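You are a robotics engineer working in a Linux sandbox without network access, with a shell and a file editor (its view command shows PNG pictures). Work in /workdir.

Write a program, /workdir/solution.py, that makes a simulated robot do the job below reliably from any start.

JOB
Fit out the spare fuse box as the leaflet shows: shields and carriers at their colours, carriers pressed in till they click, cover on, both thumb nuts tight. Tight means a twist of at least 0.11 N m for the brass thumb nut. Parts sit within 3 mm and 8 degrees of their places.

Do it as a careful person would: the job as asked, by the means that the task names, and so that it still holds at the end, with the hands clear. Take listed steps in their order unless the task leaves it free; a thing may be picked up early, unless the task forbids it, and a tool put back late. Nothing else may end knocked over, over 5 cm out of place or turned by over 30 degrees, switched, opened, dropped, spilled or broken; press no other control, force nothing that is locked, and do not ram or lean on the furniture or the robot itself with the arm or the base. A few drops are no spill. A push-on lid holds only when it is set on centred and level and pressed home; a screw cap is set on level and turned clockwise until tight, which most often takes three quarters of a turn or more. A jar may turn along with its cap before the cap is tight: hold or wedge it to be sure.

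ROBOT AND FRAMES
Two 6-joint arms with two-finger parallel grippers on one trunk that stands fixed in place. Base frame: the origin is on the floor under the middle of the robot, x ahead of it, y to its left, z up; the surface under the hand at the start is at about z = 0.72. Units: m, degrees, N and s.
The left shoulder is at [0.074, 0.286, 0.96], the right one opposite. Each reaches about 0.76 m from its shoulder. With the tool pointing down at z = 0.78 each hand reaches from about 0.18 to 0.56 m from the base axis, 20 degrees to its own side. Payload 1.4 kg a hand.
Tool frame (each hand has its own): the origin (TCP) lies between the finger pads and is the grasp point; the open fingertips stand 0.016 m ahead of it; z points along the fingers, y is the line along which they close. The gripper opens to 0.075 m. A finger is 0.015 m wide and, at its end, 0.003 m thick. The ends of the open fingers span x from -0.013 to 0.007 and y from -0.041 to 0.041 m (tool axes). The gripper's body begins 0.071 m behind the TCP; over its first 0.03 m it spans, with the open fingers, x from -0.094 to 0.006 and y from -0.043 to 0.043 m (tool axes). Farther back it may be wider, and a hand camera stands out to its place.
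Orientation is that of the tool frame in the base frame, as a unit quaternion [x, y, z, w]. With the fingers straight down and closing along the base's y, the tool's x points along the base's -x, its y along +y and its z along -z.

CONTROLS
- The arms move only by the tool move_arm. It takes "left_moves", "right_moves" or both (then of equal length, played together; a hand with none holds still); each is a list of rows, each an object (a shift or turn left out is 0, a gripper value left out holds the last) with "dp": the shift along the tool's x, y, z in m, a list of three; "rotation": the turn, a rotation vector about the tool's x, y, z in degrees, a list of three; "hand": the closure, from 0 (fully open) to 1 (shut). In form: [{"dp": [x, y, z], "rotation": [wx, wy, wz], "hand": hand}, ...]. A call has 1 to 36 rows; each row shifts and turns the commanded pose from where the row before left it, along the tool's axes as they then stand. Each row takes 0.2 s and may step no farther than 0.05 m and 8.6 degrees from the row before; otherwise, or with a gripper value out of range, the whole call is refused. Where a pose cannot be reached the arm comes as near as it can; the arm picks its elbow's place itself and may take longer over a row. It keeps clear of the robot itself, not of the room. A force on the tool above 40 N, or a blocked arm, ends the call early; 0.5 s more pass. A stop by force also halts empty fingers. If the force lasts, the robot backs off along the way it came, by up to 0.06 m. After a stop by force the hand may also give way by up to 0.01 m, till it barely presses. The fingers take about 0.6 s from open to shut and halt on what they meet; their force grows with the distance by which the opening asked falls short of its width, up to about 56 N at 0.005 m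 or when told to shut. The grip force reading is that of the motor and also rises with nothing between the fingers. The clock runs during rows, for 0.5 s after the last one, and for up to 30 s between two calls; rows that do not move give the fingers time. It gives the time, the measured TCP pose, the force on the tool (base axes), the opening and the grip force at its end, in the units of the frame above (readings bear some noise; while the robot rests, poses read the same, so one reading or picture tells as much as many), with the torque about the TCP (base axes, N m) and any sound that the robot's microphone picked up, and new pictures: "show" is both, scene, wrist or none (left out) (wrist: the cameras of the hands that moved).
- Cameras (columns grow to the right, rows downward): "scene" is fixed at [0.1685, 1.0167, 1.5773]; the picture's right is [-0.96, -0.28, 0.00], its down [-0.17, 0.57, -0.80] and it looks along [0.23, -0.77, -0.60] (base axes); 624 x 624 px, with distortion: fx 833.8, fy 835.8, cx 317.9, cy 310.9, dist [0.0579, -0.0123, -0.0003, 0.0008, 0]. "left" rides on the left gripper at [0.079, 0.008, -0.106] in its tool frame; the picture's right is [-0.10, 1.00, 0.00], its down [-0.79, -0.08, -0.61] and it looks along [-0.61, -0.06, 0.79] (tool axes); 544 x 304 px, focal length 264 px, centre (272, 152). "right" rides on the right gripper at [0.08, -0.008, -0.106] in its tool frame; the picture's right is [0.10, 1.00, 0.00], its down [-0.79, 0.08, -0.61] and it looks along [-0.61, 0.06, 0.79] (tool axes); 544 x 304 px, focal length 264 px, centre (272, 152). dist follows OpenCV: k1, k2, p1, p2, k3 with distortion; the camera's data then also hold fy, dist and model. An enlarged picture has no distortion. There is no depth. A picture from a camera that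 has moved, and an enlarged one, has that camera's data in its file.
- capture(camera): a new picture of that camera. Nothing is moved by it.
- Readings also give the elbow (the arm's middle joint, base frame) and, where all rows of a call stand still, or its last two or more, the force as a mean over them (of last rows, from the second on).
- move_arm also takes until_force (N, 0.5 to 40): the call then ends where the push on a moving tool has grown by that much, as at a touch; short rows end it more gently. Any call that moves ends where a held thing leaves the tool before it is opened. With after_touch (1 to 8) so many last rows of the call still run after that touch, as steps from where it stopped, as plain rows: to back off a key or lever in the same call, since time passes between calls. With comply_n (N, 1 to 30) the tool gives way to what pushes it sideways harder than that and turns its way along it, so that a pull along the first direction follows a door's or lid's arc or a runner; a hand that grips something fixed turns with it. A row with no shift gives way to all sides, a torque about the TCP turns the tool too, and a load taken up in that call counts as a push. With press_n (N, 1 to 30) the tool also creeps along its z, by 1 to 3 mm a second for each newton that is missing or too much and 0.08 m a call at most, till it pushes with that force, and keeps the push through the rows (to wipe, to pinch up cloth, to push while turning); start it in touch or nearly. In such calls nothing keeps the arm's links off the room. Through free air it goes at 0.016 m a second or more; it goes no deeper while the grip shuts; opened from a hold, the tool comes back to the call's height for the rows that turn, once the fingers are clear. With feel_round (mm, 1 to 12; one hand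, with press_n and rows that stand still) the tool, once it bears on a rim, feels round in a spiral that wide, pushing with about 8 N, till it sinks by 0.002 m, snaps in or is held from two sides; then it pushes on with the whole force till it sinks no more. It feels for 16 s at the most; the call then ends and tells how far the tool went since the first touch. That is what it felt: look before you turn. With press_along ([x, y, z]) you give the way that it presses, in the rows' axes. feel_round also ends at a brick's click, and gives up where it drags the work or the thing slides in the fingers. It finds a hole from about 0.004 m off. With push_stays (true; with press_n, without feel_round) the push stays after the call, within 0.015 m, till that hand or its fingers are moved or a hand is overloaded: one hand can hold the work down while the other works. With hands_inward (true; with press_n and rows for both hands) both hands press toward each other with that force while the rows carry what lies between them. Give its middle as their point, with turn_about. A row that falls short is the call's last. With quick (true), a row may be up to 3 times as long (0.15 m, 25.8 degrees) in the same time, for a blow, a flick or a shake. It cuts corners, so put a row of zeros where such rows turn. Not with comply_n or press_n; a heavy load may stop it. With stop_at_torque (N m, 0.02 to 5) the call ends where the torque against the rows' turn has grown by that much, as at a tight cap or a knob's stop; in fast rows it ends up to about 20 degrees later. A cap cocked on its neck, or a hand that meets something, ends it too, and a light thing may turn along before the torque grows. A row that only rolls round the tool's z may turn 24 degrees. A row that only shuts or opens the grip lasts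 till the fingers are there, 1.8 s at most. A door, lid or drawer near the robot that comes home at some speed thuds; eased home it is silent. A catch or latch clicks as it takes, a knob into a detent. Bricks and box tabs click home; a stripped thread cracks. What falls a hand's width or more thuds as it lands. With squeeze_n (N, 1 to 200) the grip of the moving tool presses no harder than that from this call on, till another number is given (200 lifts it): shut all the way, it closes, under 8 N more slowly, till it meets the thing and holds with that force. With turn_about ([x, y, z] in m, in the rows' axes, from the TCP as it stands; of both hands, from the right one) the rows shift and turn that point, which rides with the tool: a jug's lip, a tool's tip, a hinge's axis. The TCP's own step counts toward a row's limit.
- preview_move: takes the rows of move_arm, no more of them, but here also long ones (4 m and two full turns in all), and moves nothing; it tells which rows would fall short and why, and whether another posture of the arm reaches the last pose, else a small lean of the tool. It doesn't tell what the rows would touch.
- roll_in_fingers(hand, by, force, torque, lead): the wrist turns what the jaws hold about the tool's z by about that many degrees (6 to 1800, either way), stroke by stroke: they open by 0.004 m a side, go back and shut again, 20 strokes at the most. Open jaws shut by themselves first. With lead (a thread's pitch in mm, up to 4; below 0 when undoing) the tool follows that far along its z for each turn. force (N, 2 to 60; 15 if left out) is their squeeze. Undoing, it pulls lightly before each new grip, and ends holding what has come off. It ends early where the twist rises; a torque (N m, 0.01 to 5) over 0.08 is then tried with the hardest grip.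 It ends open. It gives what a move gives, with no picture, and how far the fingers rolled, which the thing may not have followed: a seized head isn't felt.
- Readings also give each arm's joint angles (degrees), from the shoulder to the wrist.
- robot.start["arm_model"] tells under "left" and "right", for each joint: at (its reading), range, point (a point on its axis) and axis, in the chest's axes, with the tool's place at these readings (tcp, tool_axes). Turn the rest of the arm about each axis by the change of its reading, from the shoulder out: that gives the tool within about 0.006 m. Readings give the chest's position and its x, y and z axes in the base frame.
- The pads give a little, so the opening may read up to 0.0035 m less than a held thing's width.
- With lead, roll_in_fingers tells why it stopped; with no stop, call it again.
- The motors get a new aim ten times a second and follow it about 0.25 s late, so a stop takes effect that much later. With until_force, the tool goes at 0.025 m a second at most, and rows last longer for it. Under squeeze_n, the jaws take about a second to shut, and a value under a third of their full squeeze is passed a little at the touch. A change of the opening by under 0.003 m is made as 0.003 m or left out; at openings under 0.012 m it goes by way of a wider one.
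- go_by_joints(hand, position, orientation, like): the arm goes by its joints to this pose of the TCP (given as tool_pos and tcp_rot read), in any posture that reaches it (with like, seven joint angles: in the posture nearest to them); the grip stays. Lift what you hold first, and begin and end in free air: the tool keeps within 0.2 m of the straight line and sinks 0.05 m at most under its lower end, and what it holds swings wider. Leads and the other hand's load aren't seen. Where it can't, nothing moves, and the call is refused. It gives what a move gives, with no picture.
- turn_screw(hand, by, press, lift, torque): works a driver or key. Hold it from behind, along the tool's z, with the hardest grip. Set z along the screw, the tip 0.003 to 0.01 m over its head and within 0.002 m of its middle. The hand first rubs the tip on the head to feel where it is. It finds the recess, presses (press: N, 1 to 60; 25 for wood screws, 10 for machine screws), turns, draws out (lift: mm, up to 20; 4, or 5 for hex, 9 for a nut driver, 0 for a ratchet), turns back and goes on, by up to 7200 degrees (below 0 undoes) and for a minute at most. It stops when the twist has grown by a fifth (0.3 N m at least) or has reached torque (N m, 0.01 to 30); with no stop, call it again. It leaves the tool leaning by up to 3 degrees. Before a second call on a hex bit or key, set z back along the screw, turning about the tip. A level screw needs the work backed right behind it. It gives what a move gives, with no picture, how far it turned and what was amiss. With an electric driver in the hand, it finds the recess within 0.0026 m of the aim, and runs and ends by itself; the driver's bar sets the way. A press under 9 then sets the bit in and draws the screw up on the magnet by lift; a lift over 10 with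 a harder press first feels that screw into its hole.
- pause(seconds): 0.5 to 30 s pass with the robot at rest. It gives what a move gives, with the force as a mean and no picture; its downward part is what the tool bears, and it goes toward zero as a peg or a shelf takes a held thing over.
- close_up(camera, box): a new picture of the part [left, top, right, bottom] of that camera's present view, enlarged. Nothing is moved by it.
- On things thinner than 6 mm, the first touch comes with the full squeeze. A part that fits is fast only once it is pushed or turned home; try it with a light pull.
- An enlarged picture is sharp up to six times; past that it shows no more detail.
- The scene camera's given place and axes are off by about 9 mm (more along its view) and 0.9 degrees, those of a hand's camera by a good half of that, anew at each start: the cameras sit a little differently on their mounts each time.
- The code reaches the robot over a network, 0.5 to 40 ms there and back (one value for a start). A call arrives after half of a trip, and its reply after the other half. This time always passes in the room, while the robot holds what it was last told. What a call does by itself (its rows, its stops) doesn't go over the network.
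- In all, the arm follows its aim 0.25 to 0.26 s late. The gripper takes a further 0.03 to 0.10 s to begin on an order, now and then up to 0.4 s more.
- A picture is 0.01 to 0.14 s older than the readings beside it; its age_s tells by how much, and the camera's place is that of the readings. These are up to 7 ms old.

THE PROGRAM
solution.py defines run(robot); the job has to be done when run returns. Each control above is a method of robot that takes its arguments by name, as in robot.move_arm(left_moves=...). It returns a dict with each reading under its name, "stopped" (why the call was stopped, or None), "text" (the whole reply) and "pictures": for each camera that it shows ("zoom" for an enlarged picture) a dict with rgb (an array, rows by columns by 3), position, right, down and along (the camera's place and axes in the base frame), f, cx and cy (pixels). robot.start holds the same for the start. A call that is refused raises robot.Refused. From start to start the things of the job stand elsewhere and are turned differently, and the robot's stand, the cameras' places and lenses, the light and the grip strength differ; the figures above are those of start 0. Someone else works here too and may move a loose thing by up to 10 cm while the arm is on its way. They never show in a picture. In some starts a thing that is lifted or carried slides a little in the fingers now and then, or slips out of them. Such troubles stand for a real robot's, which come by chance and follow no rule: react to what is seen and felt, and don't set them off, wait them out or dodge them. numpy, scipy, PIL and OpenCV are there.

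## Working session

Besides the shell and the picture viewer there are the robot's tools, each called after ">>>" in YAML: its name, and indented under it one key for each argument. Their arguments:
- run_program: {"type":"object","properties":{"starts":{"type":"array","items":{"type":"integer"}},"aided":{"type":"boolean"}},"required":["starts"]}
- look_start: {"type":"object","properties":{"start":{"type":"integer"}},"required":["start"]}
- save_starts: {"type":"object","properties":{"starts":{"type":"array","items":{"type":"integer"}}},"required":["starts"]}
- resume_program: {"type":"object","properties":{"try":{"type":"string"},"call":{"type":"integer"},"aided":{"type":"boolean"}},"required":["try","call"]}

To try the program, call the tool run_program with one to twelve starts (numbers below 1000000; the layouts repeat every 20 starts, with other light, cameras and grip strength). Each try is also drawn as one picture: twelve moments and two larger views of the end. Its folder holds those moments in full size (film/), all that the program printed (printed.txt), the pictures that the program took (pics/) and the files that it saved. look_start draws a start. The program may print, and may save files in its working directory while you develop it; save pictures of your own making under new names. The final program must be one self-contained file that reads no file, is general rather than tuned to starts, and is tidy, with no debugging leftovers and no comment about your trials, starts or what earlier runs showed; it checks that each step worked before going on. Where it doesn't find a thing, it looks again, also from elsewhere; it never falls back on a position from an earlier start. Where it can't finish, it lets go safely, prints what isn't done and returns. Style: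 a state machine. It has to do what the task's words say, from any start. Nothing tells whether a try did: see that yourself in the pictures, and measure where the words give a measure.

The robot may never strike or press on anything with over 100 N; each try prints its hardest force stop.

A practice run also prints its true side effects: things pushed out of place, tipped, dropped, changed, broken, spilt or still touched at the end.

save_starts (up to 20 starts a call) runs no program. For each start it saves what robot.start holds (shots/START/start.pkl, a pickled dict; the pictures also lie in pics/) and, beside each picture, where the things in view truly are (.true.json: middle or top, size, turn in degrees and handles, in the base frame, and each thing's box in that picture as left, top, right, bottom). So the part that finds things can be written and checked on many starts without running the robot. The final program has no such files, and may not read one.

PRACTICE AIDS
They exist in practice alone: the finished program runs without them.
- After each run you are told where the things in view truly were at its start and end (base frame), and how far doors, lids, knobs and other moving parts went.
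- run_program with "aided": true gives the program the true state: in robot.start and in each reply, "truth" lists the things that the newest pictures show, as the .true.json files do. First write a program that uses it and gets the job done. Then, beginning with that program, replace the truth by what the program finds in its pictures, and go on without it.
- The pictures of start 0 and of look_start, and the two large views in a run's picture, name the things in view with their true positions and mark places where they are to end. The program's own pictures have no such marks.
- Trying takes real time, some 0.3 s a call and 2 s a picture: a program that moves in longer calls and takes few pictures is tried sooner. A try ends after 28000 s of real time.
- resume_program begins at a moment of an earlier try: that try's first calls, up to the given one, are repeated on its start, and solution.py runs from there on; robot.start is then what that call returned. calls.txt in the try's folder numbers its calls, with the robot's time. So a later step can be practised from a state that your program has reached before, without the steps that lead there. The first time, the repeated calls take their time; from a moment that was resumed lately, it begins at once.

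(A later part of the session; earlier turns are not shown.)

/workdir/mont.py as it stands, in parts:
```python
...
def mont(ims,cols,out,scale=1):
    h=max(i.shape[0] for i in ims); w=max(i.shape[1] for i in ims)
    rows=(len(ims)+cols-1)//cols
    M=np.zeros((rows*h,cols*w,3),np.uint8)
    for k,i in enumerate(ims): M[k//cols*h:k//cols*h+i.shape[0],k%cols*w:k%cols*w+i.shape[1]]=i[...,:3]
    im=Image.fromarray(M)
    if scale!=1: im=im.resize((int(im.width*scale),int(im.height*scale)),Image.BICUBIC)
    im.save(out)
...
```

```bash
cd /workdir && cat src/c_view.py src/d_shapes.py dev.py lib0.py mont.py
```

```text
# ---------------------------------------------------------------- pictures

class View:
    """A hand camera's picture. Things in it are placed in the camera's frame."""

    def __init__(self, picture):
        self.rgb = np.ascontiguousarray(picture['rgb'])
        self.f, self.cx, self.cy = picture['f'], picture['cx'] - 0.5, picture['cy'] - 0.5
        self.height, self.width = self.rgb.shape[:2]
        self.blurs = {}

    def blurred(self, sigma):
        if sigma not in self.blurs:
            self.blurs[sigma] = cv2.GaussianBlur(self.rgb.astype(np.float32), (0, 0), sigma)
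        return self.blurs[sigma]

    def project(self, C):
        return C[..., :2] / np.maximum(C[..., 2:], 1e-3) * self.f + (self.cx, self.cy)

    def rays(self, uv):
        uv = np.asarray(uv, float)
        return np.concatenate([(uv - (self.cx, self.cy)) / self.f, np.ones(uv.shape[:-1] + (1,))], -1)

    def inside(self, uv, margin=2):
        return ((uv >= margin) & (uv <= (self.width - 1 - margin, self.height - 1 - margin))).all(-1)

    def colours(self, uv, sigma=0.6):
        m = uv.reshape(-1, uv.shape[-2], 2).astype(np.float32)
        got = cv2.remap(self.blurred(sigma), m[..., 0], m[..., 1], cv2.INTER_LINEAR,
                        borderMode=cv2.BORDER_REPLICATE)
        return got.reshape(uv.shape[:-1] + (3,))


class Trace:
    """A shape's edges as one picture would show them with the shape at pose T."""

    def __init__(self, view, shape, T, hiders=(), tags=None):
        back = inv(T)
        k, P, side = shape.seen_from(back[:3, 3], [s.moved(back) for s in hiders])
        C = apply(T, P)
        uv = view.project(C)
        along = view.project(apply(T, P + 1e-4 * shape.along[k])) - uv
        keep = view.inside(uv) & (C[:, 2] > 0.02)
        keep &= np.linalg.norm(along, axis=1) * C[:, 2] / view.f > 2e-5
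        if tags is not None:
            keep &= np.isin(shape.tags[k], tags)
        self.view, self.k, self.uv, self.along = view, k[keep], uv[keep], unit(along[keep])
        P, C, side = P[keep], C[keep], side[keep]
        normal = self.along[:, ::-1] * (1, -1)
        outward = view.project(apply(T, P + 1e-4 * side)) - self.uv
        self.normal = normal * np.where(dots(normal, outward) < 0, -1, 1)[:, None]
        self.sign, self.tags = shape.sign[self.k], shape.tags[self.k]
        self.scale = view.f / C[:, 2]
        pull = np.c_[self.normal, -dots(self.normal, C[:, :2]) / C[:, 2]] * self.scale[:, None]
        pull = pull @ T[:3, :3]
        self.J = np.c_[pull, np.cross(P, pull)]

    def strength(self, step):
        """How much a colour step across the samples looks like their edge."""
        size = np.linalg.norm(step, axis=-1)
        sign = self.sign.reshape((-1,) + (1,) * (size.ndim - 1))
        return np.where(sign * step.sum(-1) < 0, 0.15 * size, size)

    def find_edges(self, reach):
        """Edge candidates within `reach` pixels of each sample: offsets and their merit."""
        d = np.arange(-reach - 1.5, reach + 1.51, 0.5)
        line = self.uv[:, None] + d[None, :, None] * self.normal[:, None]
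        colour = sum(self.view.colours(line + t * self.along[:, None]) for t in (-1.5, 0, 1.5)) / 3
        s = self.strength(colour[:, 4:] - colour[:, :-4])
        a, b, c = s[:, :-2], s[:, 1:-1], s[:, 2:]
        peak = (b > a) & (b >= c) & self.view.inside(line[:, 3:-3], 1)
        merit = np.where(peak, b * b / (b * b + 14 ** 2) * np.sqrt(b / (s.max(1, keepdims=True) + 1e-6)), 0)
        at = d[3:-3] + 0.25 * (a - c) / np.minimum(a - 2 * b + c, -1e-6)
        best = np.argsort(-merit, axis=1)[:, :4]
        self.offset = np.take_along_axis(np.where(peak, at, 0), best, 1)
        self.merit = np.take_along_axis(merit, best, 1)

    def match(self, step, sigma):
        """Each sample's likely edge offset after a pose step, and the trust in it."""
        miss = self.offset - (self.J @ step)[:, None]
        w = self.merit * np.exp(-0.5 * (miss / sigma) ** 2)
        total = w.sum(1)
        return (w * self.offset).sum(1) / (total + 1e-9), total / (total + 0.15)

    def best_shift(self, reach):
        """The shift of the whole trace, in pixels, under which it lies best on edges."""
        pitch = max(1.5, reach / 12)
        g = np.arange(-reach, reach + 0.1, pitch)
        grid = np.stack(np.meshgrid(g, g), -1).reshape(-1, 2)
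        at = self.uv[:, None] + grid
        across = self.normal[:, None] * pitch
        blur = round(0.6 * pitch, 1)
        s = self.strength(self.view.colours(at + across, blur) - self.view.colours(at - across, blur))
        score = (s / (s + 40)).mean(0) * (1 - 0.08 * (grid ** 2).sum(1) / reach ** 2)
        return grid[score.argmax()]


class Fit:
    """A shape's pose in the camera's frame, fitted to the edges in one or more pictures.

    `prior` holds the standard deviations of the guess along the shape's own axes; `reach` is
    how far the edges are looked for, and `search` how far the shape may lie aside, in mm.
    """

    def __init__(self, views, shape, guess, prior, hiders=(), reach=2.0, search=0.0, start=None,
                 tags=None):
        T = guess if start is None else start
        self.T, self.score, self.count, self.cov = T, 0.0, 0, np.diag(prior ** 2)
        self.traces = []
        trace = Trace(views[0], shape, T, hiders, tags)
        if search and len(trace.k) > 5:
            scale = np.median(trace.scale)
            aside = trace.best_shift(search * MM * scale) / scale
            T = pose(np.r_[aside, 0]) @ T
        for width in (reach, reach / 2, reach / 4, 0):
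            traces = [Trace(v, shape, T, hiders, tags) for v in views]
            traces = [t for t in traces if len(t.k)]
            if sum(len(t.k) for t in traces) < 6:
                return
            pixels = [max(width * MM * np.median(t.scale), 2.0) for t in traces]
            for t, px in zip(traces, pixels):
                t.find_edges(np.ceil(px + 1))
            step, off = np.zeros(6), untwist(inv(guess) @ T)
            for share in (0.5, 0.4, 0.3, 0.25):
                H, g = np.diag(prior ** -2.0), -off / prior ** 2
                for t, px in zip(traces, pixels):
                    sigma = max(px * share, 0.6)
                    offset, trust = t.match(step, sigma)
                    w = trust / (sigma ** 2 + 0.5)
                    H, g = H + (t.J.T * w) @ t.J, g + t.J.T @ (w * offset)
                step = np.linalg.solve(H, g)
            T = T @ twist(step)
        for t in traces:
            t.hit = t.match(step, 0.8)[1]
        hits = np.concatenate([t.hit for t in traces])
        self.T, self.cov, self.traces = T, np.linalg.inv(H), traces
        self.score, self.count = hits.mean(), len(hits)

    def share(self, *tags):
        """How well the edges with these tags were found, and how many of them show."""
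        hits = np.concatenate([np.zeros(0)] + [t.hit[np.isin(t.tags, tags)] for t in self.traces])
        return (hits.mean() if len(hits) else 0.0), len(hits)


# ---------------------------------------------------------------- the kit

PITCH = 32.0            # between the base's ways, mm
STUD = 106.0            # from the middle of the ways to each stud, mm
PLATE = 0.020           # top of the base's plate over the table, m


def way_y(way):
    """Ways count from the main switch."""
    return (way - 2.5) * PITCH


def base_shape():
    """Origin on the plate amid the ways; x away from the labels, y away from the switch."""
    s = Shape(3.5)
    for way in range(6):
        y = way_y(way)
        s.patch(-51.95, -39.75, y - 11.1, y + 11.1, 0.2, sign=-1, step=2, tag='label')
    s.box((-54.8, -173.3, -6), (54.8, 124.5, 0.2), outline=False, without=((2, -1),), solid=False,
          tag='plate')
    s.patch(-27.45, 27.45, -95.45, 95.45, 4, tag='frame', step=5)
    s.patch(-24.6, 24.6, -92.55, 92.55, 4, tag='frame', step=5)
    for k in range(5):
        y = (k - 2) * PITCH
        for side in (-1, 1):
            s.line((-24.6, y + side * 3.5, 4), (24.6, y + side * 3.5, 4), side * Y, Z, tag='frame')
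        s.solids.append(Solid.box(np.array([-24.5, y - 3.3, 0]) * MM, np.array([24.5, y + 3.3, 3.7]) * MM))
    for side in (-1, 1):
        s.patch(side * 14.05 - 2.1, side * 14.05 + 2.1, -85.8, 85.8, 0.2, tag='bus')
        s.rod(0, side * STUD, 1, 41, 2.85, step=2, tag='stud')
        s.ring(0, side * STUD, 50, 2, 10, tag='tip', margin=0)
        s.solids.append(Solid.box(np.array([-1.9, side * STUD - 1.9, 0]) * MM,
                                  np.array([1.9, side * STUD + 1.9, 49]) * MM))
    s.solids.append(Solid.box(np.array([-41, -168, 0]) * MM, np.array([41, -124, 26]) * MM))
    return s.done()


BASE = base_shape()
import glob, pickle, numpy as np, cv2
from mont import mont
np.set_printoptions(precision=2,suppress=True,linewidth=200)
def source(parts=None):
    return ''.join(open(f).read() for f in sorted(glob.glob('/workdir/src/*.py')) if parts is None or f.split('/')[-1][0] in parts)
def draw(view,items,k=1):
    im=cv2.resize(view.rgb,None,fx=k,fy=k,interpolation=cv2.INTER_CUBIC)
    for tr in items:
        hit=getattr(tr,'hit',np.ones(len(tr.k)))
        for p,h in zip(tr.uv,hit):
            q=((p+.5)*k-.5)*16
            cv2.circle(im,(int(q[0]),int(q[1])),16,(0,255,255) if h>.5 else (255,0,255),-1,cv2.LINE_AA,4)
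    return im
import numpy as np, pickle, os
from scipy.spatial.transform import Rotation as Rot
DOWN=np.diag([-1.,1,-1])
def Rz(d): return Rot.from_euler('z',d,degrees=True).as_matrix()
def Ry(d): return Rot.from_euler('y',d,degrees=True).as_matrix()
def Rx(d): return Rot.from_euler('x',d,degrees=True).as_matrix()
def rv(R): return Rot.from_matrix(R).as_rotvec(degrees=True)
LOG=[]
class Arm:
    def __init__(s,robot,side):
        s.robot=robot; s.side=side; s.read(robot.start); s.cp=s.p.copy(); s.cR=s.R.copy()
    def read(s,r):
        s.r=r; s.p=np.array(r[s.side+'_tool_pos']); s.R=Rot.from_quat(r[s.side+'_tcp_rot']).as_matrix()
        s.q=r[s.side+'_joint angles']; s.F=np.array(r[s.side+'_wrist_force']); s.gap=r[s.side+'_finger_gap']
    def rows(s,p,R,step=.04,astep=8):
        w=rv(s.cR.T@R); d=p-s.cp
        n=max(1,int(np.ceil(max(np.linalg.norm(d)/step,np.linalg.norm(w)/astep))))
        dR=Rot.from_rotvec(w/n,degrees=True).as_matrix(); out=[]
        for i in range(n):
            out.append(dict(dp=(s.cR.T@d/n).tolist(),rotation=(w/n).tolist())); s.cR=s.cR@dR
        s.cp=np.array(p,float); return out
    def go(s,p,R=None,hand=None,step=.04,quiet=False,**kw):
        rows=s.rows(np.array(p,float),s.cR if R is None else R,step)
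        if hand is not None: rows[0]['hand']=hand
        return s.send(rows,quiet,**kw)
    def send(s,rows,quiet=False,**kw):
        for i in range(0,len(rows),36):
            r=s.robot.move_arm(**{s.side+'_moves':rows[i:i+36]},**kw)
        s.read(r)
        if not quiet: s.report()
        return r
    def report(s):
        r=s.r
        print(s.side,'t',r['time'],'cmd',s.cp.round(4),'err',((s.p-s.cp)*1000).round(1),'rot',rv(s.R@s.cR.T).round(2),'F',s.F,'q',s.q,'gap',s.gap,r[s.side+'_grasp_force'],r['stopped'])
    def pic(s,tag,box=None):
        r=s.robot.capture(camera=s.side) if box is None else s.robot.close_up(camera=s.side,box=box)
        pic=r['pictures'][s.side if box is None else 'zoom']
        LOG.append(dict(tag=tag,side=s.side,pic=pic,p=s.p,R=s.R,q=s.q,gap=s.gap,truth=r.get('truth'),box=box))
        return pic
def dump():
    pickle.dump(LOG,open('log.pkl','wb'))
class Kin:
    def __init__(s,start,side):
        m=start['arm_model'][side]; idx=[0,1,3,4,5,6]
        c=np.array(start['chest position']); A=np.array(start['chest axes']).T
        s.q0=np.array(m['at'])[idx]; s.lim=np.array(m['range'])[idx]
        s.pt=np.array(m['point'])[idx]@A.T+c; s.ax=np.array(m['axis'])[idx]@A.T; s.ax/=np.linalg.norm(s.ax,axis=1)[:,None]
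        s.p0=A@np.array(m['tcp'])+c; s.R0=Rot.from_matrix(A@np.array(m['tool_axes']).T).as_matrix()
    def fk(s,q,jac=False):
        R=np.eye(3); t=np.zeros(3); axs=[]; pts=[]
        Rs=Rot.from_rotvec(s.ax*np.radians(q-s.q0)[:,None]).as_matrix()
        for i in range(6):
            axs.append(R@s.ax[i]); pts.append(R@s.pt[i]+t)
            t=t+R@(s.pt[i]-Rs[i]@s.pt[i]); R=R@Rs[i]
        p=R@s.p0+t; R=R@s.R0
        if not jac: return p,R
        axs=np.array(axs); pts=np.array(pts)
        return p,R,np.vstack([np.cross(axs,p-pts).T,axs.T])*np.pi/180
    def ik(s,p,R,q):
        q=np.array(q,float)
        for i in range(60):
            pp,RR,J=s.fk(q,True); e=np.r_[p-pp,np.radians(rv(R@RR.T))]
            if np.abs(e).max()<1e-6: break
            dq=np.linalg.solve(J.T@J+1e-10*np.eye(6),J.T@e); q=q+dq*min(1,20/np.abs(dq).max())
        return q
def q6(q): return np.array(q)[[0,1,3,4,5,6]]
def mosaic(A,tag,n=3,rows=2):
    import cv2
    base=A.pic(tag); LOG.pop()
    W,H=544*n,304*n
    M=cv2.resize(base['rgb'],(W,H),interpolation=cv2.INTER_CUBIC).astype(float)
    f=base['f']*n; cx=base['cx']*n; cy=base['cy']*n
    out=M.copy()
    for i in range(n):
        for j in range(rows):
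            z=A.pic('z',[i*544/n,j*304/n,(i+1)*544/n,(j+1)*304/n]); LOG.pop()
            s=f/z['f']; T=np.array([[s,0,cx-.5-s*(z['cx']-.5)],[0,s,cy-.5-s*(z['cy']-.5)]])
            w=cv2.warpAffine(z['rgb'],T,(W,H)).astype(float); m=cv2.warpAffine(np.ones((304,544)),T,(W,H))>.999
            out[m]=w[m]
    pic=dict(base); pic.update(rgb=out.clip(0,255).astype(np.uint8),f=f,cx=cx,cy=cy)
    LOG.append(dict(tag=tag,side=A.side,pic=pic,p=A.p,R=A.R,q=A.q,gap=A.gap,small=base))
    cv2.imwrite(f'mos_{tag}.png',pic['rgb'][...,::-1])
import sys, glob, numpy as np
from PIL import Image
def mont(ims,cols,out,scale=1):
    h=max(i.shape[0] for i in ims); w=max(i.shape[1] for i in ims)
    rows=(len(ims)+cols-1)//cols
    M=np.zeros((rows*h,cols*w,3),np.uint8)
    for k,i in enumerate(ims): M[k//cols*h:k//cols*h+i.shape[0],k%cols*w:k%cols*w+i.shape[1]]=i[...,:3]
    im=Image.fromarray(M)
    if scale!=1: im=im.resize((int(im.width*scale),int(im.height*scale)),Image.BICUBIC)
    im.save(out)
if __name__=='__main__':
    mont([np.array(Image.open(f).convert('RGB')) for f in sys.argv[3:]],int(sys.argv[2]),sys.argv[1])
```

```bash
cd /workdir && cat dims.py dims2.py kin2.py solution.py; cat shots/0/*.true.json | head -150
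```

```text
from dev import *
exec(source('abc'))
def cam(p): return pose(p['position'],Rotation.from_matrix(np.c_[p['right'],p['down'],p['along']]).as_matrix())
def fitdims(make,par,free,obs,rounds=(1.2,.8,.5,.3,.2,.2),hold=2e-3):
    """obs: list of [view,T]; joint fit of poses and dimensions"""
    par=dict(par); n=len(free)
    for width in rounds:
        sh=make(**par); H=np.zeros((n+6*len(obs),)*2); g=np.zeros(len(H)); rs=[]
        dP=[]
        for f in free:
            for e in (1e-4,-1e-4):
                s2=make(**{**par,f:par[f]+e})
                if len(s2.P)==len(sh.P): break
            dP.append(((s2.P-sh.P)/e,(s2.radius-sh.radius)/e))
        for i,o in enumerate(obs):
            t=Trace(o[0],sh,o[1]); px=max(width*MM*np.median(t.scale),1.5); t.find_edges(np.ceil(px+1)); off,tr=t.match(np.zeros(6),max(px*.5,.7))
            J=np.zeros((len(t.k),len(H))); J[:,n+6*i:n+6*i+6]=t.J
            for j,(d,dr) in enumerate(dP): J[:,j]=dots(t.J[:,:3],d[t.k])+dr[t.k]*t.scale
            H+=(J.T*tr)@J; g+=J.T@(tr*off); rs.append((round(float(np.sqrt((tr*off**2).sum()/tr.sum())),2),round(float(tr.mean()),2)))
        H+=np.diag(np.r_[np.ones(n)*1.,np.tile(spread(10,4)**-2,len(obs))]); s=np.linalg.solve(H,g)
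        for j,f in enumerate(free): par[f]+=s[j]
        for i,o in enumerate(obs): o[1]=o[1]@twist(s[n+6*i:n+6*i+6])
    sd=np.sqrt(np.diag(np.linalg.inv(H)))[:n]*.5
    print(rs); print(', '.join(f'{f}={par[f]:.2f}±{e:.2f}' for f,e in zip(free,sd)))
    return par
LOG={l['tag']:l for l in pickle.load(open('runs/007_start14/log.pkl','rb'))}
def base(pitch,lw,l0,l1,pw,pf,v0,v1,ph,fo,fi,fh,fe,fei,dw,b0,b1,be,sv,sr,sh,hh):
    s=Shape(2.5)
    for k in range(6):
        v=(k-2.5)*pitch; s.patch(l0,l1,v-lw/2,v+lw/2,0,sign=-1,step=1.5)
    s.box((-pf,v0,-ph),(pw,v1,0),outline=False,without=((2,-1),))
    s.patch(-fo,fo,-fe,fe,fh); s.patch(-fi,fi,-fei,fei,fh)
    for k in range(5):
        v=(k-2)*pitch
        for sg in (-1,1): s.line((-fi,v+sg*dw/2,fh),(fi,v+sg*dw/2,fh),sg*Y,Z)
        s.solids.append(Solid.box(np.array([-fi,v-dw/2+.2,0])*MM,np.array([fi,v+dw/2-.2,fh-.2])*MM))
    s.patch(b0,b1,-be,be,0); s.patch(-b1,-b0,-be,be,0)
    for sg in (-1,1):
        s.rod(0,sg*sv,1,sh-9,sr)
        s.ring(0,sg*sv,sh,hh,12)
    return s.done()
if __name__=='__main__':
    C=pickle.load(open('cams.pkl','rb'))
    par=dict(pitch=32,lw=22,l0=-51.3,l1=-39.4,pw=54.6,pf=54.6,v0=-174.5,v1=123.5,ph=6,fo=26.8,fi=24.8,fh=4,fe=94.8,fei=92.8,dw=6.4,b0=11.2,b1=15,be=86,sv=106,sr=3,sh=50,hh=2.2)
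    obs=[[View(LOG[k]['pic']),inv(pose(C[k][1]*.993,C[k][0]))@shift(0,.0257,0)] for k in C]
    T=inv(cam(LOG['b2']['pic']))@cam(LOG['b0']['pic'])@obs[0][1]; v=View(LOG['b2']['pic']); F=Fit([v],base(**par),T,spread(20,5),reach=3,search=20); obs.append([v,F.T])
    par=fitdims(base,par,[k for k in par if k!='pitch'],obs)
    mont([draw(o[0],Fit([o[0]],base(**par),o[1],spread(1,1),reach=.3).traces)[:608] for o in obs[1:3]],1,'v/a.png')
    for o,k in zip(obs,['b0','b1','b3','b2']): W=cam(LOG[k]['pic'])@o[1]; print(k,W[:3,3]*1000,np.degrees(rotvec(W[:3,:3])))
from dims import *
def pnp(view,P,uv):
    K=np.array([[view.f,0,view.cx],[0,view.f,view.cy],[0,0,1]])
    ok,r,t=cv2.solvePnP(np.array(P,float)*MM,np.array(uv,float),K,None,flags=cv2.SOLVEPNP_SQPNP)
    return pose(t.ravel(),cv2.Rodrigues(r)[0])
def shield(L,W,H,s0,s1,sw):
    s=Shape(1.5); s.box((-L,-W,0),(L,W,H),outline=False)
    s.patch(s0,s1,-sw,sw,H,step=1,margin=.3); s.patch(-s1,-s0,-sw,sw,H,step=1,margin=.3); return s.done()
v=View(LOG['s0']['pic'])
obs=[[v,pnp(v,[(-24,-12,12),(24,-12,12),(24,12,12),(-24,12,12),(-24,12,0)],[(745,401),(944,397),(953,310),(741,311),(744,290)])],
     [v,pnp(v,[(-24,-12,12),(24,-12,12),(24,12,12),(24,12,0)],[(257,29),(400,271),(502,249),(517,227)])]]
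fitdims(shield,dict(L=24,W=12,H=12,s0=12,s1=16,sw=4.5),['W','H','s0','s1','sw'],obs)
ims=[draw(v,[Fit([v],shield(24,12,12,12,16,4.5),o[1],spread(1,1),reach=.3).traces[0] for o in obs])[:450]]
def cover(L,W,H,hv,hr,hl,hw,hh):
    s=Shape(3); s.box((-W,-L,0),(W,L,H),outline=False)
    for sg in (-1,1): s.ring(0,sg*hv,H,hr,16)
    s.box((-hw,-hl,H),(hw,hl,H+hh),outline=False,step=1.5,margin=2)
    return s.done()
v=View(LOG['s1']['pic'])
obs=[[v,pnp(v,[(-32,-117,41),(-32,117,41),(32,117,41),(32,-117,41),(-32,-117,0),(-32,117,0)],[(326,409),(1398,192),(1302,386),(477,529),(367,284),(1312,75)])]]
p=fitdims(cover,dict(L=117,W=32,H=41,hv=106,hr=3.8,hl=23,hw=7,hh=12),['W','H','hv','hr','hl','hw'],obs,rounds=(2,1.5,1,.5,.3,.3))
ims.append(draw(v,Fit([v],cover(**p),obs[0][1],spread(1,1),reach=.3).traces)[:560])
mont(ims,1,'v/a.png')
def carrier(L,W,H,h1,cl,cw,r,bl,bw,bx,bt,sl,sw):
    s=Shape(1.2); s.box((-L,-W,0),(L,W,h1),r); s.box((-cl,-cw,h1),(cl,cw,H),r)
    s.patch(-sl,sl,-sw,sw,H,step=1)
    for sg in (-1,1): s.box((sg*bx-bt,-bw,-bl),(sg*bx+bt,bw,0),outline=True,step=1,margin=.3,without=((2,1),))
    return s.done()
par=dict(L=22,W=10,H=22,h1=14,cl=22,cw=10,r=1.5,bl=18,bw=3.5,bx=14,bt=1,sl=13,sw=2)
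obs=[];ims=[]
def add(tag,P,uv):
    v=View(LOG[tag]['pic']); T=pnp(v,np.array(P)*[1,-1 if len(obs)>2 else 1,1],uv); obs.append([v,T,tag])
add('c0',[(-13,-2,22),(-13,2,22),(13,2,22),(13,-2,22),(21,-9,1),(-21,-9,1)],[(1411,109),(1440,112),(1354,255),(1330,252),(1220,245),(1335,9)])
add('c2',[(-13,-2,22),(-13,2,22),(13,2,22),(13,-2,22),(21,9,1),(21,-9,1)],[(55,78),(50,49),(223,108),(226,133),(353,48),(353,162)])
add('c2',[(-13,-2,22),(-13,2,22),(13,2,22),(13,-2,22),(21,9,1),(-21,9,1)],[(134,418),(132,403),(260,438),(262,452),(356,367),(151,309)])
add('c1',[(21,-9,1),(21,9,1),(21,-9,21),(-21,-9,21),(-21,-9,1),(14,-3.5,-18),(-14,-3.5,-18)],[(742,238),(747,210),(846,243),(834,419),(745,419),(657,263),(668,378)])
add('c0',[(21,-9,1),(-21,-9,1),(-21,-9,21),(21,-9,21),(14,-3.5,-18),(-14,-3.5,-18)],[(732,268),(895,366),(949,303),(779,190),(721,337),(823,393)])
add('c2',[(21,-9,1),(-21,-9,1),(-21,-9,21),(21,-9,21),(14,-3.5,-18),(-14,-3.5,-18)],[(836,424),(980,311),(921,248),(774,370),(909,438),(1002,371)])
par=fitdims(carrier,par,[k for k in par if k not in('L',)],obs,rounds=(2,1.5,1,.7,.5,.3,.3))
for o in obs:
    t=Fit([o[0]],carrier(**par),o[1],spread(1,1),reach=.3).traces[0]; c=t.uv.mean(0).astype(int); x0,y0=np.clip(c-180,0,[1632-360,600]); ims.append(draw(o[0],[t])[y0:y0+360,x0:x0+360])
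mont(ims,3,'v/b.png',1.4)
def nut(R,H,r):
    s=Shape(1.2); s.ring(0,0,H,R,40); s.ring(0,0,H,r,20); s.rod(0,0,1,H-1,10); 
    for a in np.arange(40)*2*np.pi/40:
        o=np.array([np.cos(a),np.sin(a),0]); al=np.cross(Z,o); s.line(10*o-al/9,10*o+al/9,o-Z,o,-Z)
    return s.done()

obs=[]
for tag,c,rx in (('c1',(532,325),0),('c2',(1181,170),0),('c0',(721,448),0)):
    v=View(LOG[tag]['pic']); W=cam(LOG[tag]['pic']); d=W[:3,:3]@v.rays(c); p=W[:3,3]+d*(.736-W[2,3])/d[2]
    F=Fit([v],nut(9.5,12,3.2),inv(W)@pose(p-[0,0,.012]),spread(10,4),reach=2); obs.append([v,F.T]); print(F.score)
par=fitdims(nut,dict(R=9.5,H=12,r=3.2),['R','H','r'],obs)
ims=[]
for o in obs:
    t=Fit([o[0]],nut(**par),o[1],spread(1,1),reach=.3).traces[0]; c=t.uv.mean(0).astype(int); x0,y0=np.clip(c-80,0,[1632-360,600]); ims.append(draw(o[0],[t],3)[y0*3:y0*3+480,x0*3:x0*3+480])
mont([cv2.resize(np.array(__import__('PIL.Image').Image.open('v/b.png'))[504:],(1440,480)),np.hstack(ims)],1,'v/b.png')
from dev import *
exec(source('abcd'))
from scipy.optimize import least_squares
OUT=pickle.load(open('kin.pkl','rb'))
def grav(K,q):
    p,R,J=K.fk(q,True); axs=J[3:].T*180/np.pi
    # torque of a point mass at the hand, and at the wrist, about each joint
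    c=p+R@[-.044,0,-.12]; Jc=J[:3]+np.cross(J[3:].T,c-p).T
    return Jc[2]*180/np.pi
for mode in ('o','oc','ocg','ocb','ocgb'):
  print('mode',mode)
  for (st,side),(K,B,D) in OUT.items():
    mount=inv(K_:=pose(*K.fk(D[0]['q'])))@D[0]['W']
    G=np.array([grav(K,d['q']) for d in D]); Sg=np.array([np.tanh((d['qc']-d['q'])/.3) for d in D])
    def res(x,raw=False):
        r=[]
        for d,g,sg in zip(D,G,Sg):
            q=d['q']+x[:6]-x[15:21]*g*('g' in mode)-x[21:27]*sg*('b' in mode)
            tool0=pose(*K.fk(d['q'])); C=pose(*K.fk(q))@inv(tool0)@d['W']@twist(x[6:12]*spread(1,1)*('c' in mode))
            Bt=B@flat(x[12]*MM,x[13]*MM,0,x[14]); E=inv(tool0)@d['W']@twist(x[6:12]*spread(1,1)*('c' in mode))
            e=untwist(E@inv(C)@Bt@inv(d['T'])@inv(E))/spread(1,1)
            r.append(e if raw else e/[.5,.5,.5,.15,.15,.15])
        if raw: return np.array(r)
        return np.r_[np.ravel(r),x[:6]/3,x[6:9]/4,x[9:12]/.5,x[12:15]/.5,x[15:21]/10,x[21:27]/1]
    s=least_squares(res,np.zeros(27),loss='soft_l1'); x=s.x
    print(st,side[0],'rms',np.sqrt((res(x,True)**2).mean(0)),'off',x[:6],'cam',x[6:12] if 'c' in mode else '', 'g' if 'g' in mode else '',x[15:21] if 'g' in mode else '','b' if 'b' in mode else '',x[21:] if 'b' in mode else '')
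import sys,os
sys.path.insert(0,'/workdir')
from lib0 import *
def run(robot):
    rng=np.random.default_rng(1)
    A={s:Arm(robot,s) for s in ('left','right')}; K={s:Kin(robot.start,s) for s in A}
    b=[t for t in robot.start['truth'] if 'base' in t['name']][0]; c=np.array(b['centre'])
    LOG.append(dict(tag='start',start={k:v for k,v in robot.start.items() if k!='pictures'}))
    def settle(a):
        a.read(robot.pause(seconds=.5))
    for s,sg in (('left',1),('right',-1)): A[s].go([.3,sg*.42,.95],DOWN,quiet=True)
    for s,sg in (('left',1),('right',-1)):
        a=A[s]; n=0; qq=q6(a.q)
        while n<20:
            yaw=[0,-sg*90,sg*60,-sg*45][n//5]+rng.uniform(-15,15); lean=rng.uniform(0,30)
            R=Rz(yaw)@Ry(-lean)@Rx(rng.uniform(-8,8))@DOWN
            look=c+[0,rng.uniform(-.08,.11),-.015]; z=rng.uniform(.83,.92)
            d=R@[-.4,0,.92]; camp=look-d/d[2]*(-(z+.09-.74)); p=camp-R@[.079,0,-.106]
            q=K[s].ik(p,R,qq); pp,RR=K[s].fk(q)
            if np.linalg.norm(pp-p)>1e-4 or (q<K[s].lim[:,0]+4).any() or (q>K[s].lim[:,1]-4).any() or q[2]<25 or p[2]<.82:
                if rng.random()<.003: n+=1
                continue
            n+=1; qq=q
            a.go(p,R,quiet=True); settle(a); settle(a); a.pic('k'); LOG[-1]['qc']=q
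        a.go([.3,sg*.42,.95],DOWN)
        for h in (0,.4,.7,1):
            a.send([dict(hand=h),{},{},{}]); a.pic(f'f{h}',[181,90,363,192])
        a.send([dict(hand=0),{},{},{}])
    L,R=A['left'],A['right']
    R.go([.36,-.02,.9],DOWN); L.go([.33,.16,.88],Rz(-90)@Ry(-40)@DOWN); settle(L); mosaic(L,'finger',2,2)
    dump()cat: 'shots/0/*.true.json': No such file or directory
```

```bash
cd /workdir && ls shots/0 shots/0/pics; python3 -c "
import json,glob
for f in sorted(glob.glob('shots/0/pics/*.true.json'))[-1:]:
    d=json.load(open(f)); 
    for t in (d if isinstance(d,list) else d.get('things',d)): print(t)
import pickle
s=pickle.load(open('shots/0/start.pkl','rb')); print(s['arm_model']); print(s['text'])
"
```

```text
shots/0:
pics
start.pkl

shots/0/pics:
000_left.json
000_left.png
000_left.true.json
000_right.json
000_right.png
000_right.true.json
000_scene.json
000_scene.png
000_scene.true.json
{'name': 'six-way fuse base', 'centre': [0.458, -0.039, 0.755], 'size': [0.3, 0.11, 0.07], 'yaw': -93.0, 'tilt': 0, 'foot_top_z': [0.72, 0.79], 'box': [274, 269, 394, 401]}
{'name': 'green fuse shield', 'centre': [0.462, 0.261, 0.73], 'size': [0.024, 0.048, 0.012], 'yaw': -15.0, 'tilt': 0, 'foot_top_z': [0.724, 0.736], 'box': [260, 444, 294, 478]}
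{'name': 'red fuse shield', 'centre': [0.384, 0.347, 0.73], 'size': [0.024, 0.048, 0.012], 'yaw': -89.0, 'tilt': 0, 'foot_top_z': [0.724, 0.736], 'box': [291, 508, 332, 535]}
{'name': 'yellow fuse shield', 'centre': [0.473, 0.208, 0.73], 'size': [0.024, 0.048, 0.012], 'yaw': -89.0, 'tilt': 0, 'foot_top_z': [0.724, 0.736], 'box': [263, 422, 300, 445]}
{'name': 'blue fuse shield', 'centre': [0.387, 0.207, 0.73], 'size': [0.024, 0.048, 0.012], 'yaw': -89.0, 'tilt': 0, 'foot_top_z': [0.724, 0.736], 'box': [321, 433, 358, 457]}
{'name': 'white fuse shield', 'centre': [0.47, 0.348, 0.73], 'size': [0.024, 0.048, 0.012], 'yaw': -89.0, 'tilt': 0, 'foot_top_z': [0.724, 0.736], 'box': [228, 494, 269, 522]}
{'name': 'white fuse shield', 'centre': [0.385, 0.277, 0.73], 'size': [0.024, 0.048, 0.012], 'yaw': -89.0, 'tilt': 0, 'foot_top_z': [0.724, 0.736], 'box': [307, 469, 346, 495]}
{'name': 'fuse cover', 'centre': [0.565, 0.28, 0.75], 'size': [0.234, 0.064, 0.053], 'yaw': -89.0, 'tilt': 0, 'foot_top_z': [0.724, 0.777], 'box': [141, 379, 252, 528]}
{'name': 'green fuse carrier', 'centre': [0.396, -0.405, 0.745], 'size': [0.02, 0.044, 0.04], 'yaw': -90.0, 'tilt': 0, 'foot_top_z': [0.725, 0.765], 'box': [407, 210, 420, 218]}
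{'name': 'red fuse carrier', 'centre': [0.482, -0.265, 0.745], 'size': [0.02, 0.044, 0.04], 'yaw': -90.0, 'tilt': 0, 'foot_top_z': [0.725, 0.765], 'box': [346, 240, 371, 258]}
{'name': 'yellow fuse carrier', 'centre': [0.396, -0.265, 0.745], 'size': [0.02, 0.044, 0.04], 'yaw': -90.0, 'tilt': 0, 'foot_top_z': [0.725, 0.765], 'box': [391, 246, 417, 267]}
{'name': 'blue fuse carrier', 'centre': [0.482, -0.335, 0.745], 'size': [0.02, 0.044, 0.04], 'yaw': -90.0, 'tilt': 0, 'foot_top_z': [0.725, 0.765], 'box': [356, 221, 380, 240]}
{'name': 'white fuse carrier', 'centre': [0.396, -0.335, 0.745], 'size': [0.02, 0.044, 0.04], 'yaw': -90.0, 'tilt': 0, 'foot_top_z': [0.725, 0.765], 'box': [399, 236, 418, 249]}
{'name': 'white fuse carrier', 'centre': [0.482, -0.405, 0.745], 'size': [0.02, 0.044, 0.04], 'yaw': -90.0, 'tilt': 0, 'foot_top_z': [0.725, 0.765], 'box': [365, 204, 388, 220]}
{'name': 'brass thumb nut', 'centre': [0.539, -0.269, 0.73], 'size': [0.02, 0.02, 0.012], 'yaw': -51.0, 'tilt': 0, 'foot_top_z': [0.724, 0.736], 'box': [324, 249, 336, 259]}
{'name': 'brass thumb nut', 'centre': [0.568, -0.375, 0.73], 'size': [0.02, 0.02, 0.012], 'yaw': -90.0, 'tilt': 0, 'foot_top_z': [0.724, 0.736], 'box': [325, 219, 336, 229]}
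{'left': {'at': [43.51, 15.51, 0.01, 82.38, 81.73, 89.31, 42.82], 'range': [[-148.0, 173.0], [-88.0, 118.0], [0.0, 0.0], [2.0, 175.0], [-88.0, 88.0], [2.0, 178.0], [-118.0, 118.0]], 'point': [[0.06, 0.3, -0.0409], [0.0745, 0.2862, 0.0], [0.0745, 0.2862, 0.0], [0.1257, 0.2376, 0.2544], [0.3077, 0.0649, 0.2802], [0.3367, 0.0374, 0.2065], [0.3079, 0.0641, 0.1709]], 'axis': [[0.0, 0.0, -1.0], [0.6884, 0.7253, 0.0], [0.0, 0.0, 0.0], [0.6884, 0.7253, 0.0], [0.6884, 0.7253, 0.0], [0.7253, -0.6884, 0.0066], [0.0034, 0.0132, 0.9999]], 'slides': [False, False, False, False, False, False, False], 'tcp': [0.2635, 0.0629, 0.0401], 'tool_axes': [[-0.9999, 0.012, 0.0033], [0.0119, 0.9998, -0.0133], [-0.0034, -0.0132, -0.9999]]}, 'right': {'at': [4.21, 20.51, 0.0, 88.61, 70.73, 89.25, 4.02], 'range': [[-148.0, 173.0], [-88.0, 118.0], [0.0, 0.0], [2.0, 175.0], [-88.0, 88.0], [2.0, 178.0], [-118.0, 118.0]], 'point': [[0.06, -0.3, -0.0409], [0.0799, -0.2985, 0.0], [0.0799, -0.2985, 0.0], [0.1722, -0.2917, 0.2473], [0.4226, -0.2733, 0.2237], [0.4622, -0.2704, 0.1498], [0.4229, -0.2728, 0.1144]], 'axis': [[0.0, 0.0, 1.0], [-0.0734, 0.9973, 0.0], [0.0, 0.0, 0.0], [-0.0734, 0.9973, 0.0], [-0.0734, 0.9973, 0.0], [-0.9973, -0.0734, -0.0026], [0.0016, 0.0133, -0.9999]], 'slides': [False, False, False, False, False, False, False], 'tcp': [0.3791, -0.2712, -0.0166], 'tool_axes': [[-1.0, -0.0032, -0.0016], [-0.0032, 0.9999, 0.0133], [0.0016, 0.0133, -0.9999]]}}
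time: 0.0
left_tool_pos: [0.2635, 0.0629, 0.9999]
left_tcp_rot: [0.006, 1.0, -0.007, -0.002]
left_wrist_force: [-0.1, 0.1, 0.1]
left_moment: [-0.02, -0.01, -0.03]
left_finger_gap: 0.0751
left_grasp_force: 0.0
left_joint angles: [43.5, 15.5, 0.0, 82.4, 81.7, 89.3, 42.8]
left_elbow: [0.1261, 0.2379, 1.2141]
right_tool_pos: [0.3791, -0.2712, 0.9436]
right_tcp_rot: [-0.002, 1.0, 0.007, 0.001]
right_wrist_force: [1.1, -0.1, 0.4]
right_moment: [0.02, 0.01, 0.03]
right_finger_gap: 0.0751
right_grasp_force: 0.1
right_joint angles: [4.2, 20.5, 0.0, 88.6, 70.7, 89.2, 4.0]
right_elbow: [0.1721, -0.2919, 1.2069]
chest position: [0.0001, 0.0001, 0.9598]
chest axes: [[1.0, 0.0, 0.0], [0.0, 1.0, 0.0], [0.0, 0.0, 1.0]]
```

View /workdir/start0/pics/000_scene.png

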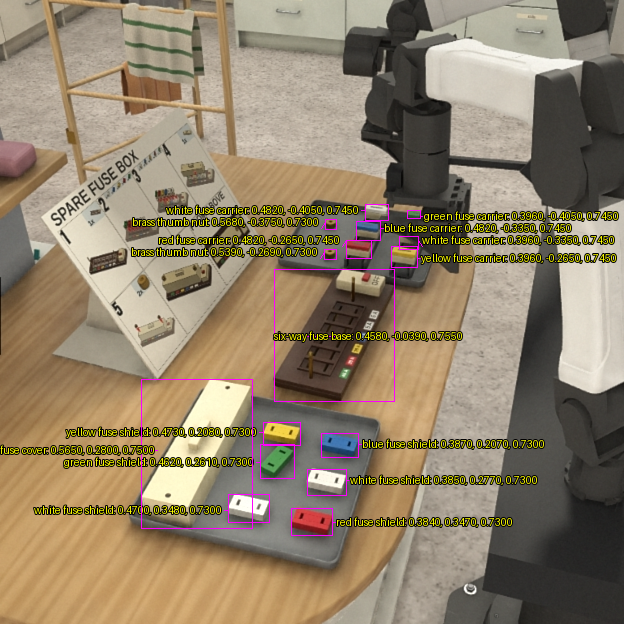

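```bash
cd /workdir && python3 -c "
from dev import *
L={l['tag']:l for l in pickle.load(open('runs/007_start14/log.pkl','rb'))}
mont([L[k]['small']['rgb'] for k in ['b0','b1','b3','s0','s1','c0','c1','c2']],2,'v/a.png',1.4)
L=pickle.load(open('runs/008_start0/log.pkl','rb'))
mont([l['pic']['rgb'] for l in L if l['tag'] in('f0','f0.4','f0.7','f1')],2,'v/b.png',1.2)
cv2.imwrite('v/c.png',[l for l in L if l['tag']=='finger'][0]['pic']['rgb'][...,::-1])
"
python3 - <<'E'
import json,glob
for s in range(20):
    T={}
    for f in glob.glob(f'/workdir/shots/{s}/pics/*.true.json'):
        d=json.load(open(f))
        for t in (d if isinstance(d,list) else d.get('things',d)): T[(t['name'],tuple(t['centre']))]=t
    T=list(T.values())
    b=[t for t in T if 'base' in t['name']]; c=[t for t in T if 'cover' in t['name']]; n=[t for t in T if 'nut' in t['name']]
    sh=[t['centre'] for t in T if 'shield' in t['name']]; ca=[t['centre'] for t in T if 'carrier' in t['name']]
    import numpy as np
    f=lambda a: f"{min(x[0] for x in a):.2f}-{max(x[0] for x in a):.2f},{min(x[1] for x in a):.2f}..{max(x[1] for x in a):.2f}" if a else '-'
    print(s,'base',b[0]['centre'][:2] if b else None,b[0]['yaw'] if b else None,'cov',c[0]['centre'][:2] if c else None,'nuts',[t['centre'][:2] for t in n],'sh',len(sh),f(sh),'ca',len(ca),f(ca))
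E
```

```text
0 base [0.458, -0.039] -93.0 cov [0.565, 0.28] nuts [[0.539, -0.269], [0.568, -0.375]] sh 6 0.38-0.47,0.21..0.35 ca 6 0.40-0.48,-0.41..-0.27
1 base [0.477, 0.122] -90.0 cov [0.576, 0.43] nuts [[0.571, -0.169], [0.568, -0.225]] sh 6 0.40-0.50,0.36..0.50 ca 6 0.40-0.48,-0.26..-0.12
2 base [0.456, 0.014] -85.0 cov [0.56, 0.324] nuts [[0.55, -0.248], [0.568, -0.302]] sh 6 0.38-0.48,0.26..0.41 ca 6 0.40-0.48,-0.35..-0.21
3 base [0.448, 0.018] -79.0 cov [0.553, 0.325] nuts [[0.574, -0.216], [0.568, -0.325]] sh 6 0.37-0.46,0.26..0.41 ca 6 0.40-0.48,-0.35..-0.21
4 base [0.448, -0.03] -90.0 cov [0.5, 0.271] nuts [[0.527, -0.3], [0.514, -0.369]] sh 6 0.32-0.41,0.20..0.34 ca 6 0.34-0.48,-0.40..-0.25
5 base [0.447, 0.013] -74.0 cov [0.582, 0.333] nuts [[0.568, -0.245], [0.568, -0.325]] sh 6 0.40-0.51,0.27..0.42 ca 6 0.40-0.48,-0.35..-0.21
6 base [0.467, 0.015] -84.0 cov [0.572, 0.327] nuts [[0.561, -0.208], [0.574, -0.323]] sh 6 0.39-0.48,0.26..0.41 ca 6 0.40-0.53,-0.36..-0.22
7 base [0.499, 0.064] -101.0 cov [0.618, 0.391] nuts [[0.618, -0.195], [0.618, -0.275]] sh 6 0.43-0.55,0.30..0.45 ca 6 0.45-0.53,-0.30..-0.17
8 base [0.489, 0.129] -93.0 cov [0.576, 0.43] nuts [[0.555, -0.141], [0.563, -0.221]] sh 6 0.40-0.49,0.36..0.50 ca 6 0.38-0.48,-0.27..-0.12
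9 base [0.446, 0.061] -78.0 cov [0.575, 0.385] nuts [[0.568, -0.195], [0.568, -0.275]] sh 6 0.39-0.48,0.32..0.46 ca 6 0.40-0.48,-0.30..-0.17
10 base [0.49, -0.031] -87.0 cov [0.569, 0.289] nuts [[0.573, -0.266], [0.568, -0.375]] sh 6 0.39-0.48,0.21..0.35 ca 6 0.40-0.53,-0.41..-0.27
11 base [0.505, 0.074] -98.0 cov [0.626, 0.382] nuts [[0.578, -0.164], [0.622, -0.272]] sh 6 0.45-0.53,0.31..0.46 ca 6 0.44-0.54,-0.31..-0.17
12 base [0.479, 0.119] -88.0 cov [0.559, 0.426] nuts [[0.569, -0.134], [0.571, -0.214]] sh 6 0.38-0.47,0.35..0.49 ca 6 0.40-0.51,-0.25..-0.11
13 base [0.482, 0.12] -88.0 cov [0.588, 0.423] nuts [[0.545, -0.122], [0.568, -0.225]] sh 6 0.41-0.50,0.35..0.49 ca 6 0.40-0.53,-0.26..-0.12
14 base [0.422, 0.177] -96.0 cov [0.521, 0.495] nuts [[0.514, -0.095], [0.518, -0.171]] sh 6 0.34-0.43,0.41..0.56 ca 6 0.33-0.47,-0.20..-0.05
15 base [0.449, 0.123] -86.0 cov [0.581, 0.45] nuts [[0.568, -0.145], [0.568, -0.225]] sh 6 0.39-0.50,0.36..0.51 ca 6 0.40-0.48,-0.26..-0.12
16 base [0.469, 0.002] -91.0 cov [0.575, 0.319] nuts [[0.568, -0.245], [0.568, -0.325]] sh 6 0.39-0.48,0.25..0.40 ca 6 0.40-0.48,-0.35..-0.21
17 base [0.47, 0.007] -95.0 cov [0.587, 0.33] nuts [[0.562, -0.221], [0.568, -0.325]] sh 6 0.40-0.50,0.27..0.41 ca 6 0.40-0.48,-0.35..-0.21
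18 base [0.458, 0.058] -94.0 cov [0.564, 0.386] nuts [[0.56, -0.218], [0.568, -0.275]] sh 6 0.38-0.47,0.31..0.46 ca 6 0.40-0.48,-0.30..-0.17
19 base [0.473, 0.006] -87.0 cov [0.566, 0.324] nuts [[0.559, -0.239], [0.568, -0.325]] sh 6 0.38-0.47,0.26..0.40 ca 6 0.40-0.48,-0.35..-0.21
```

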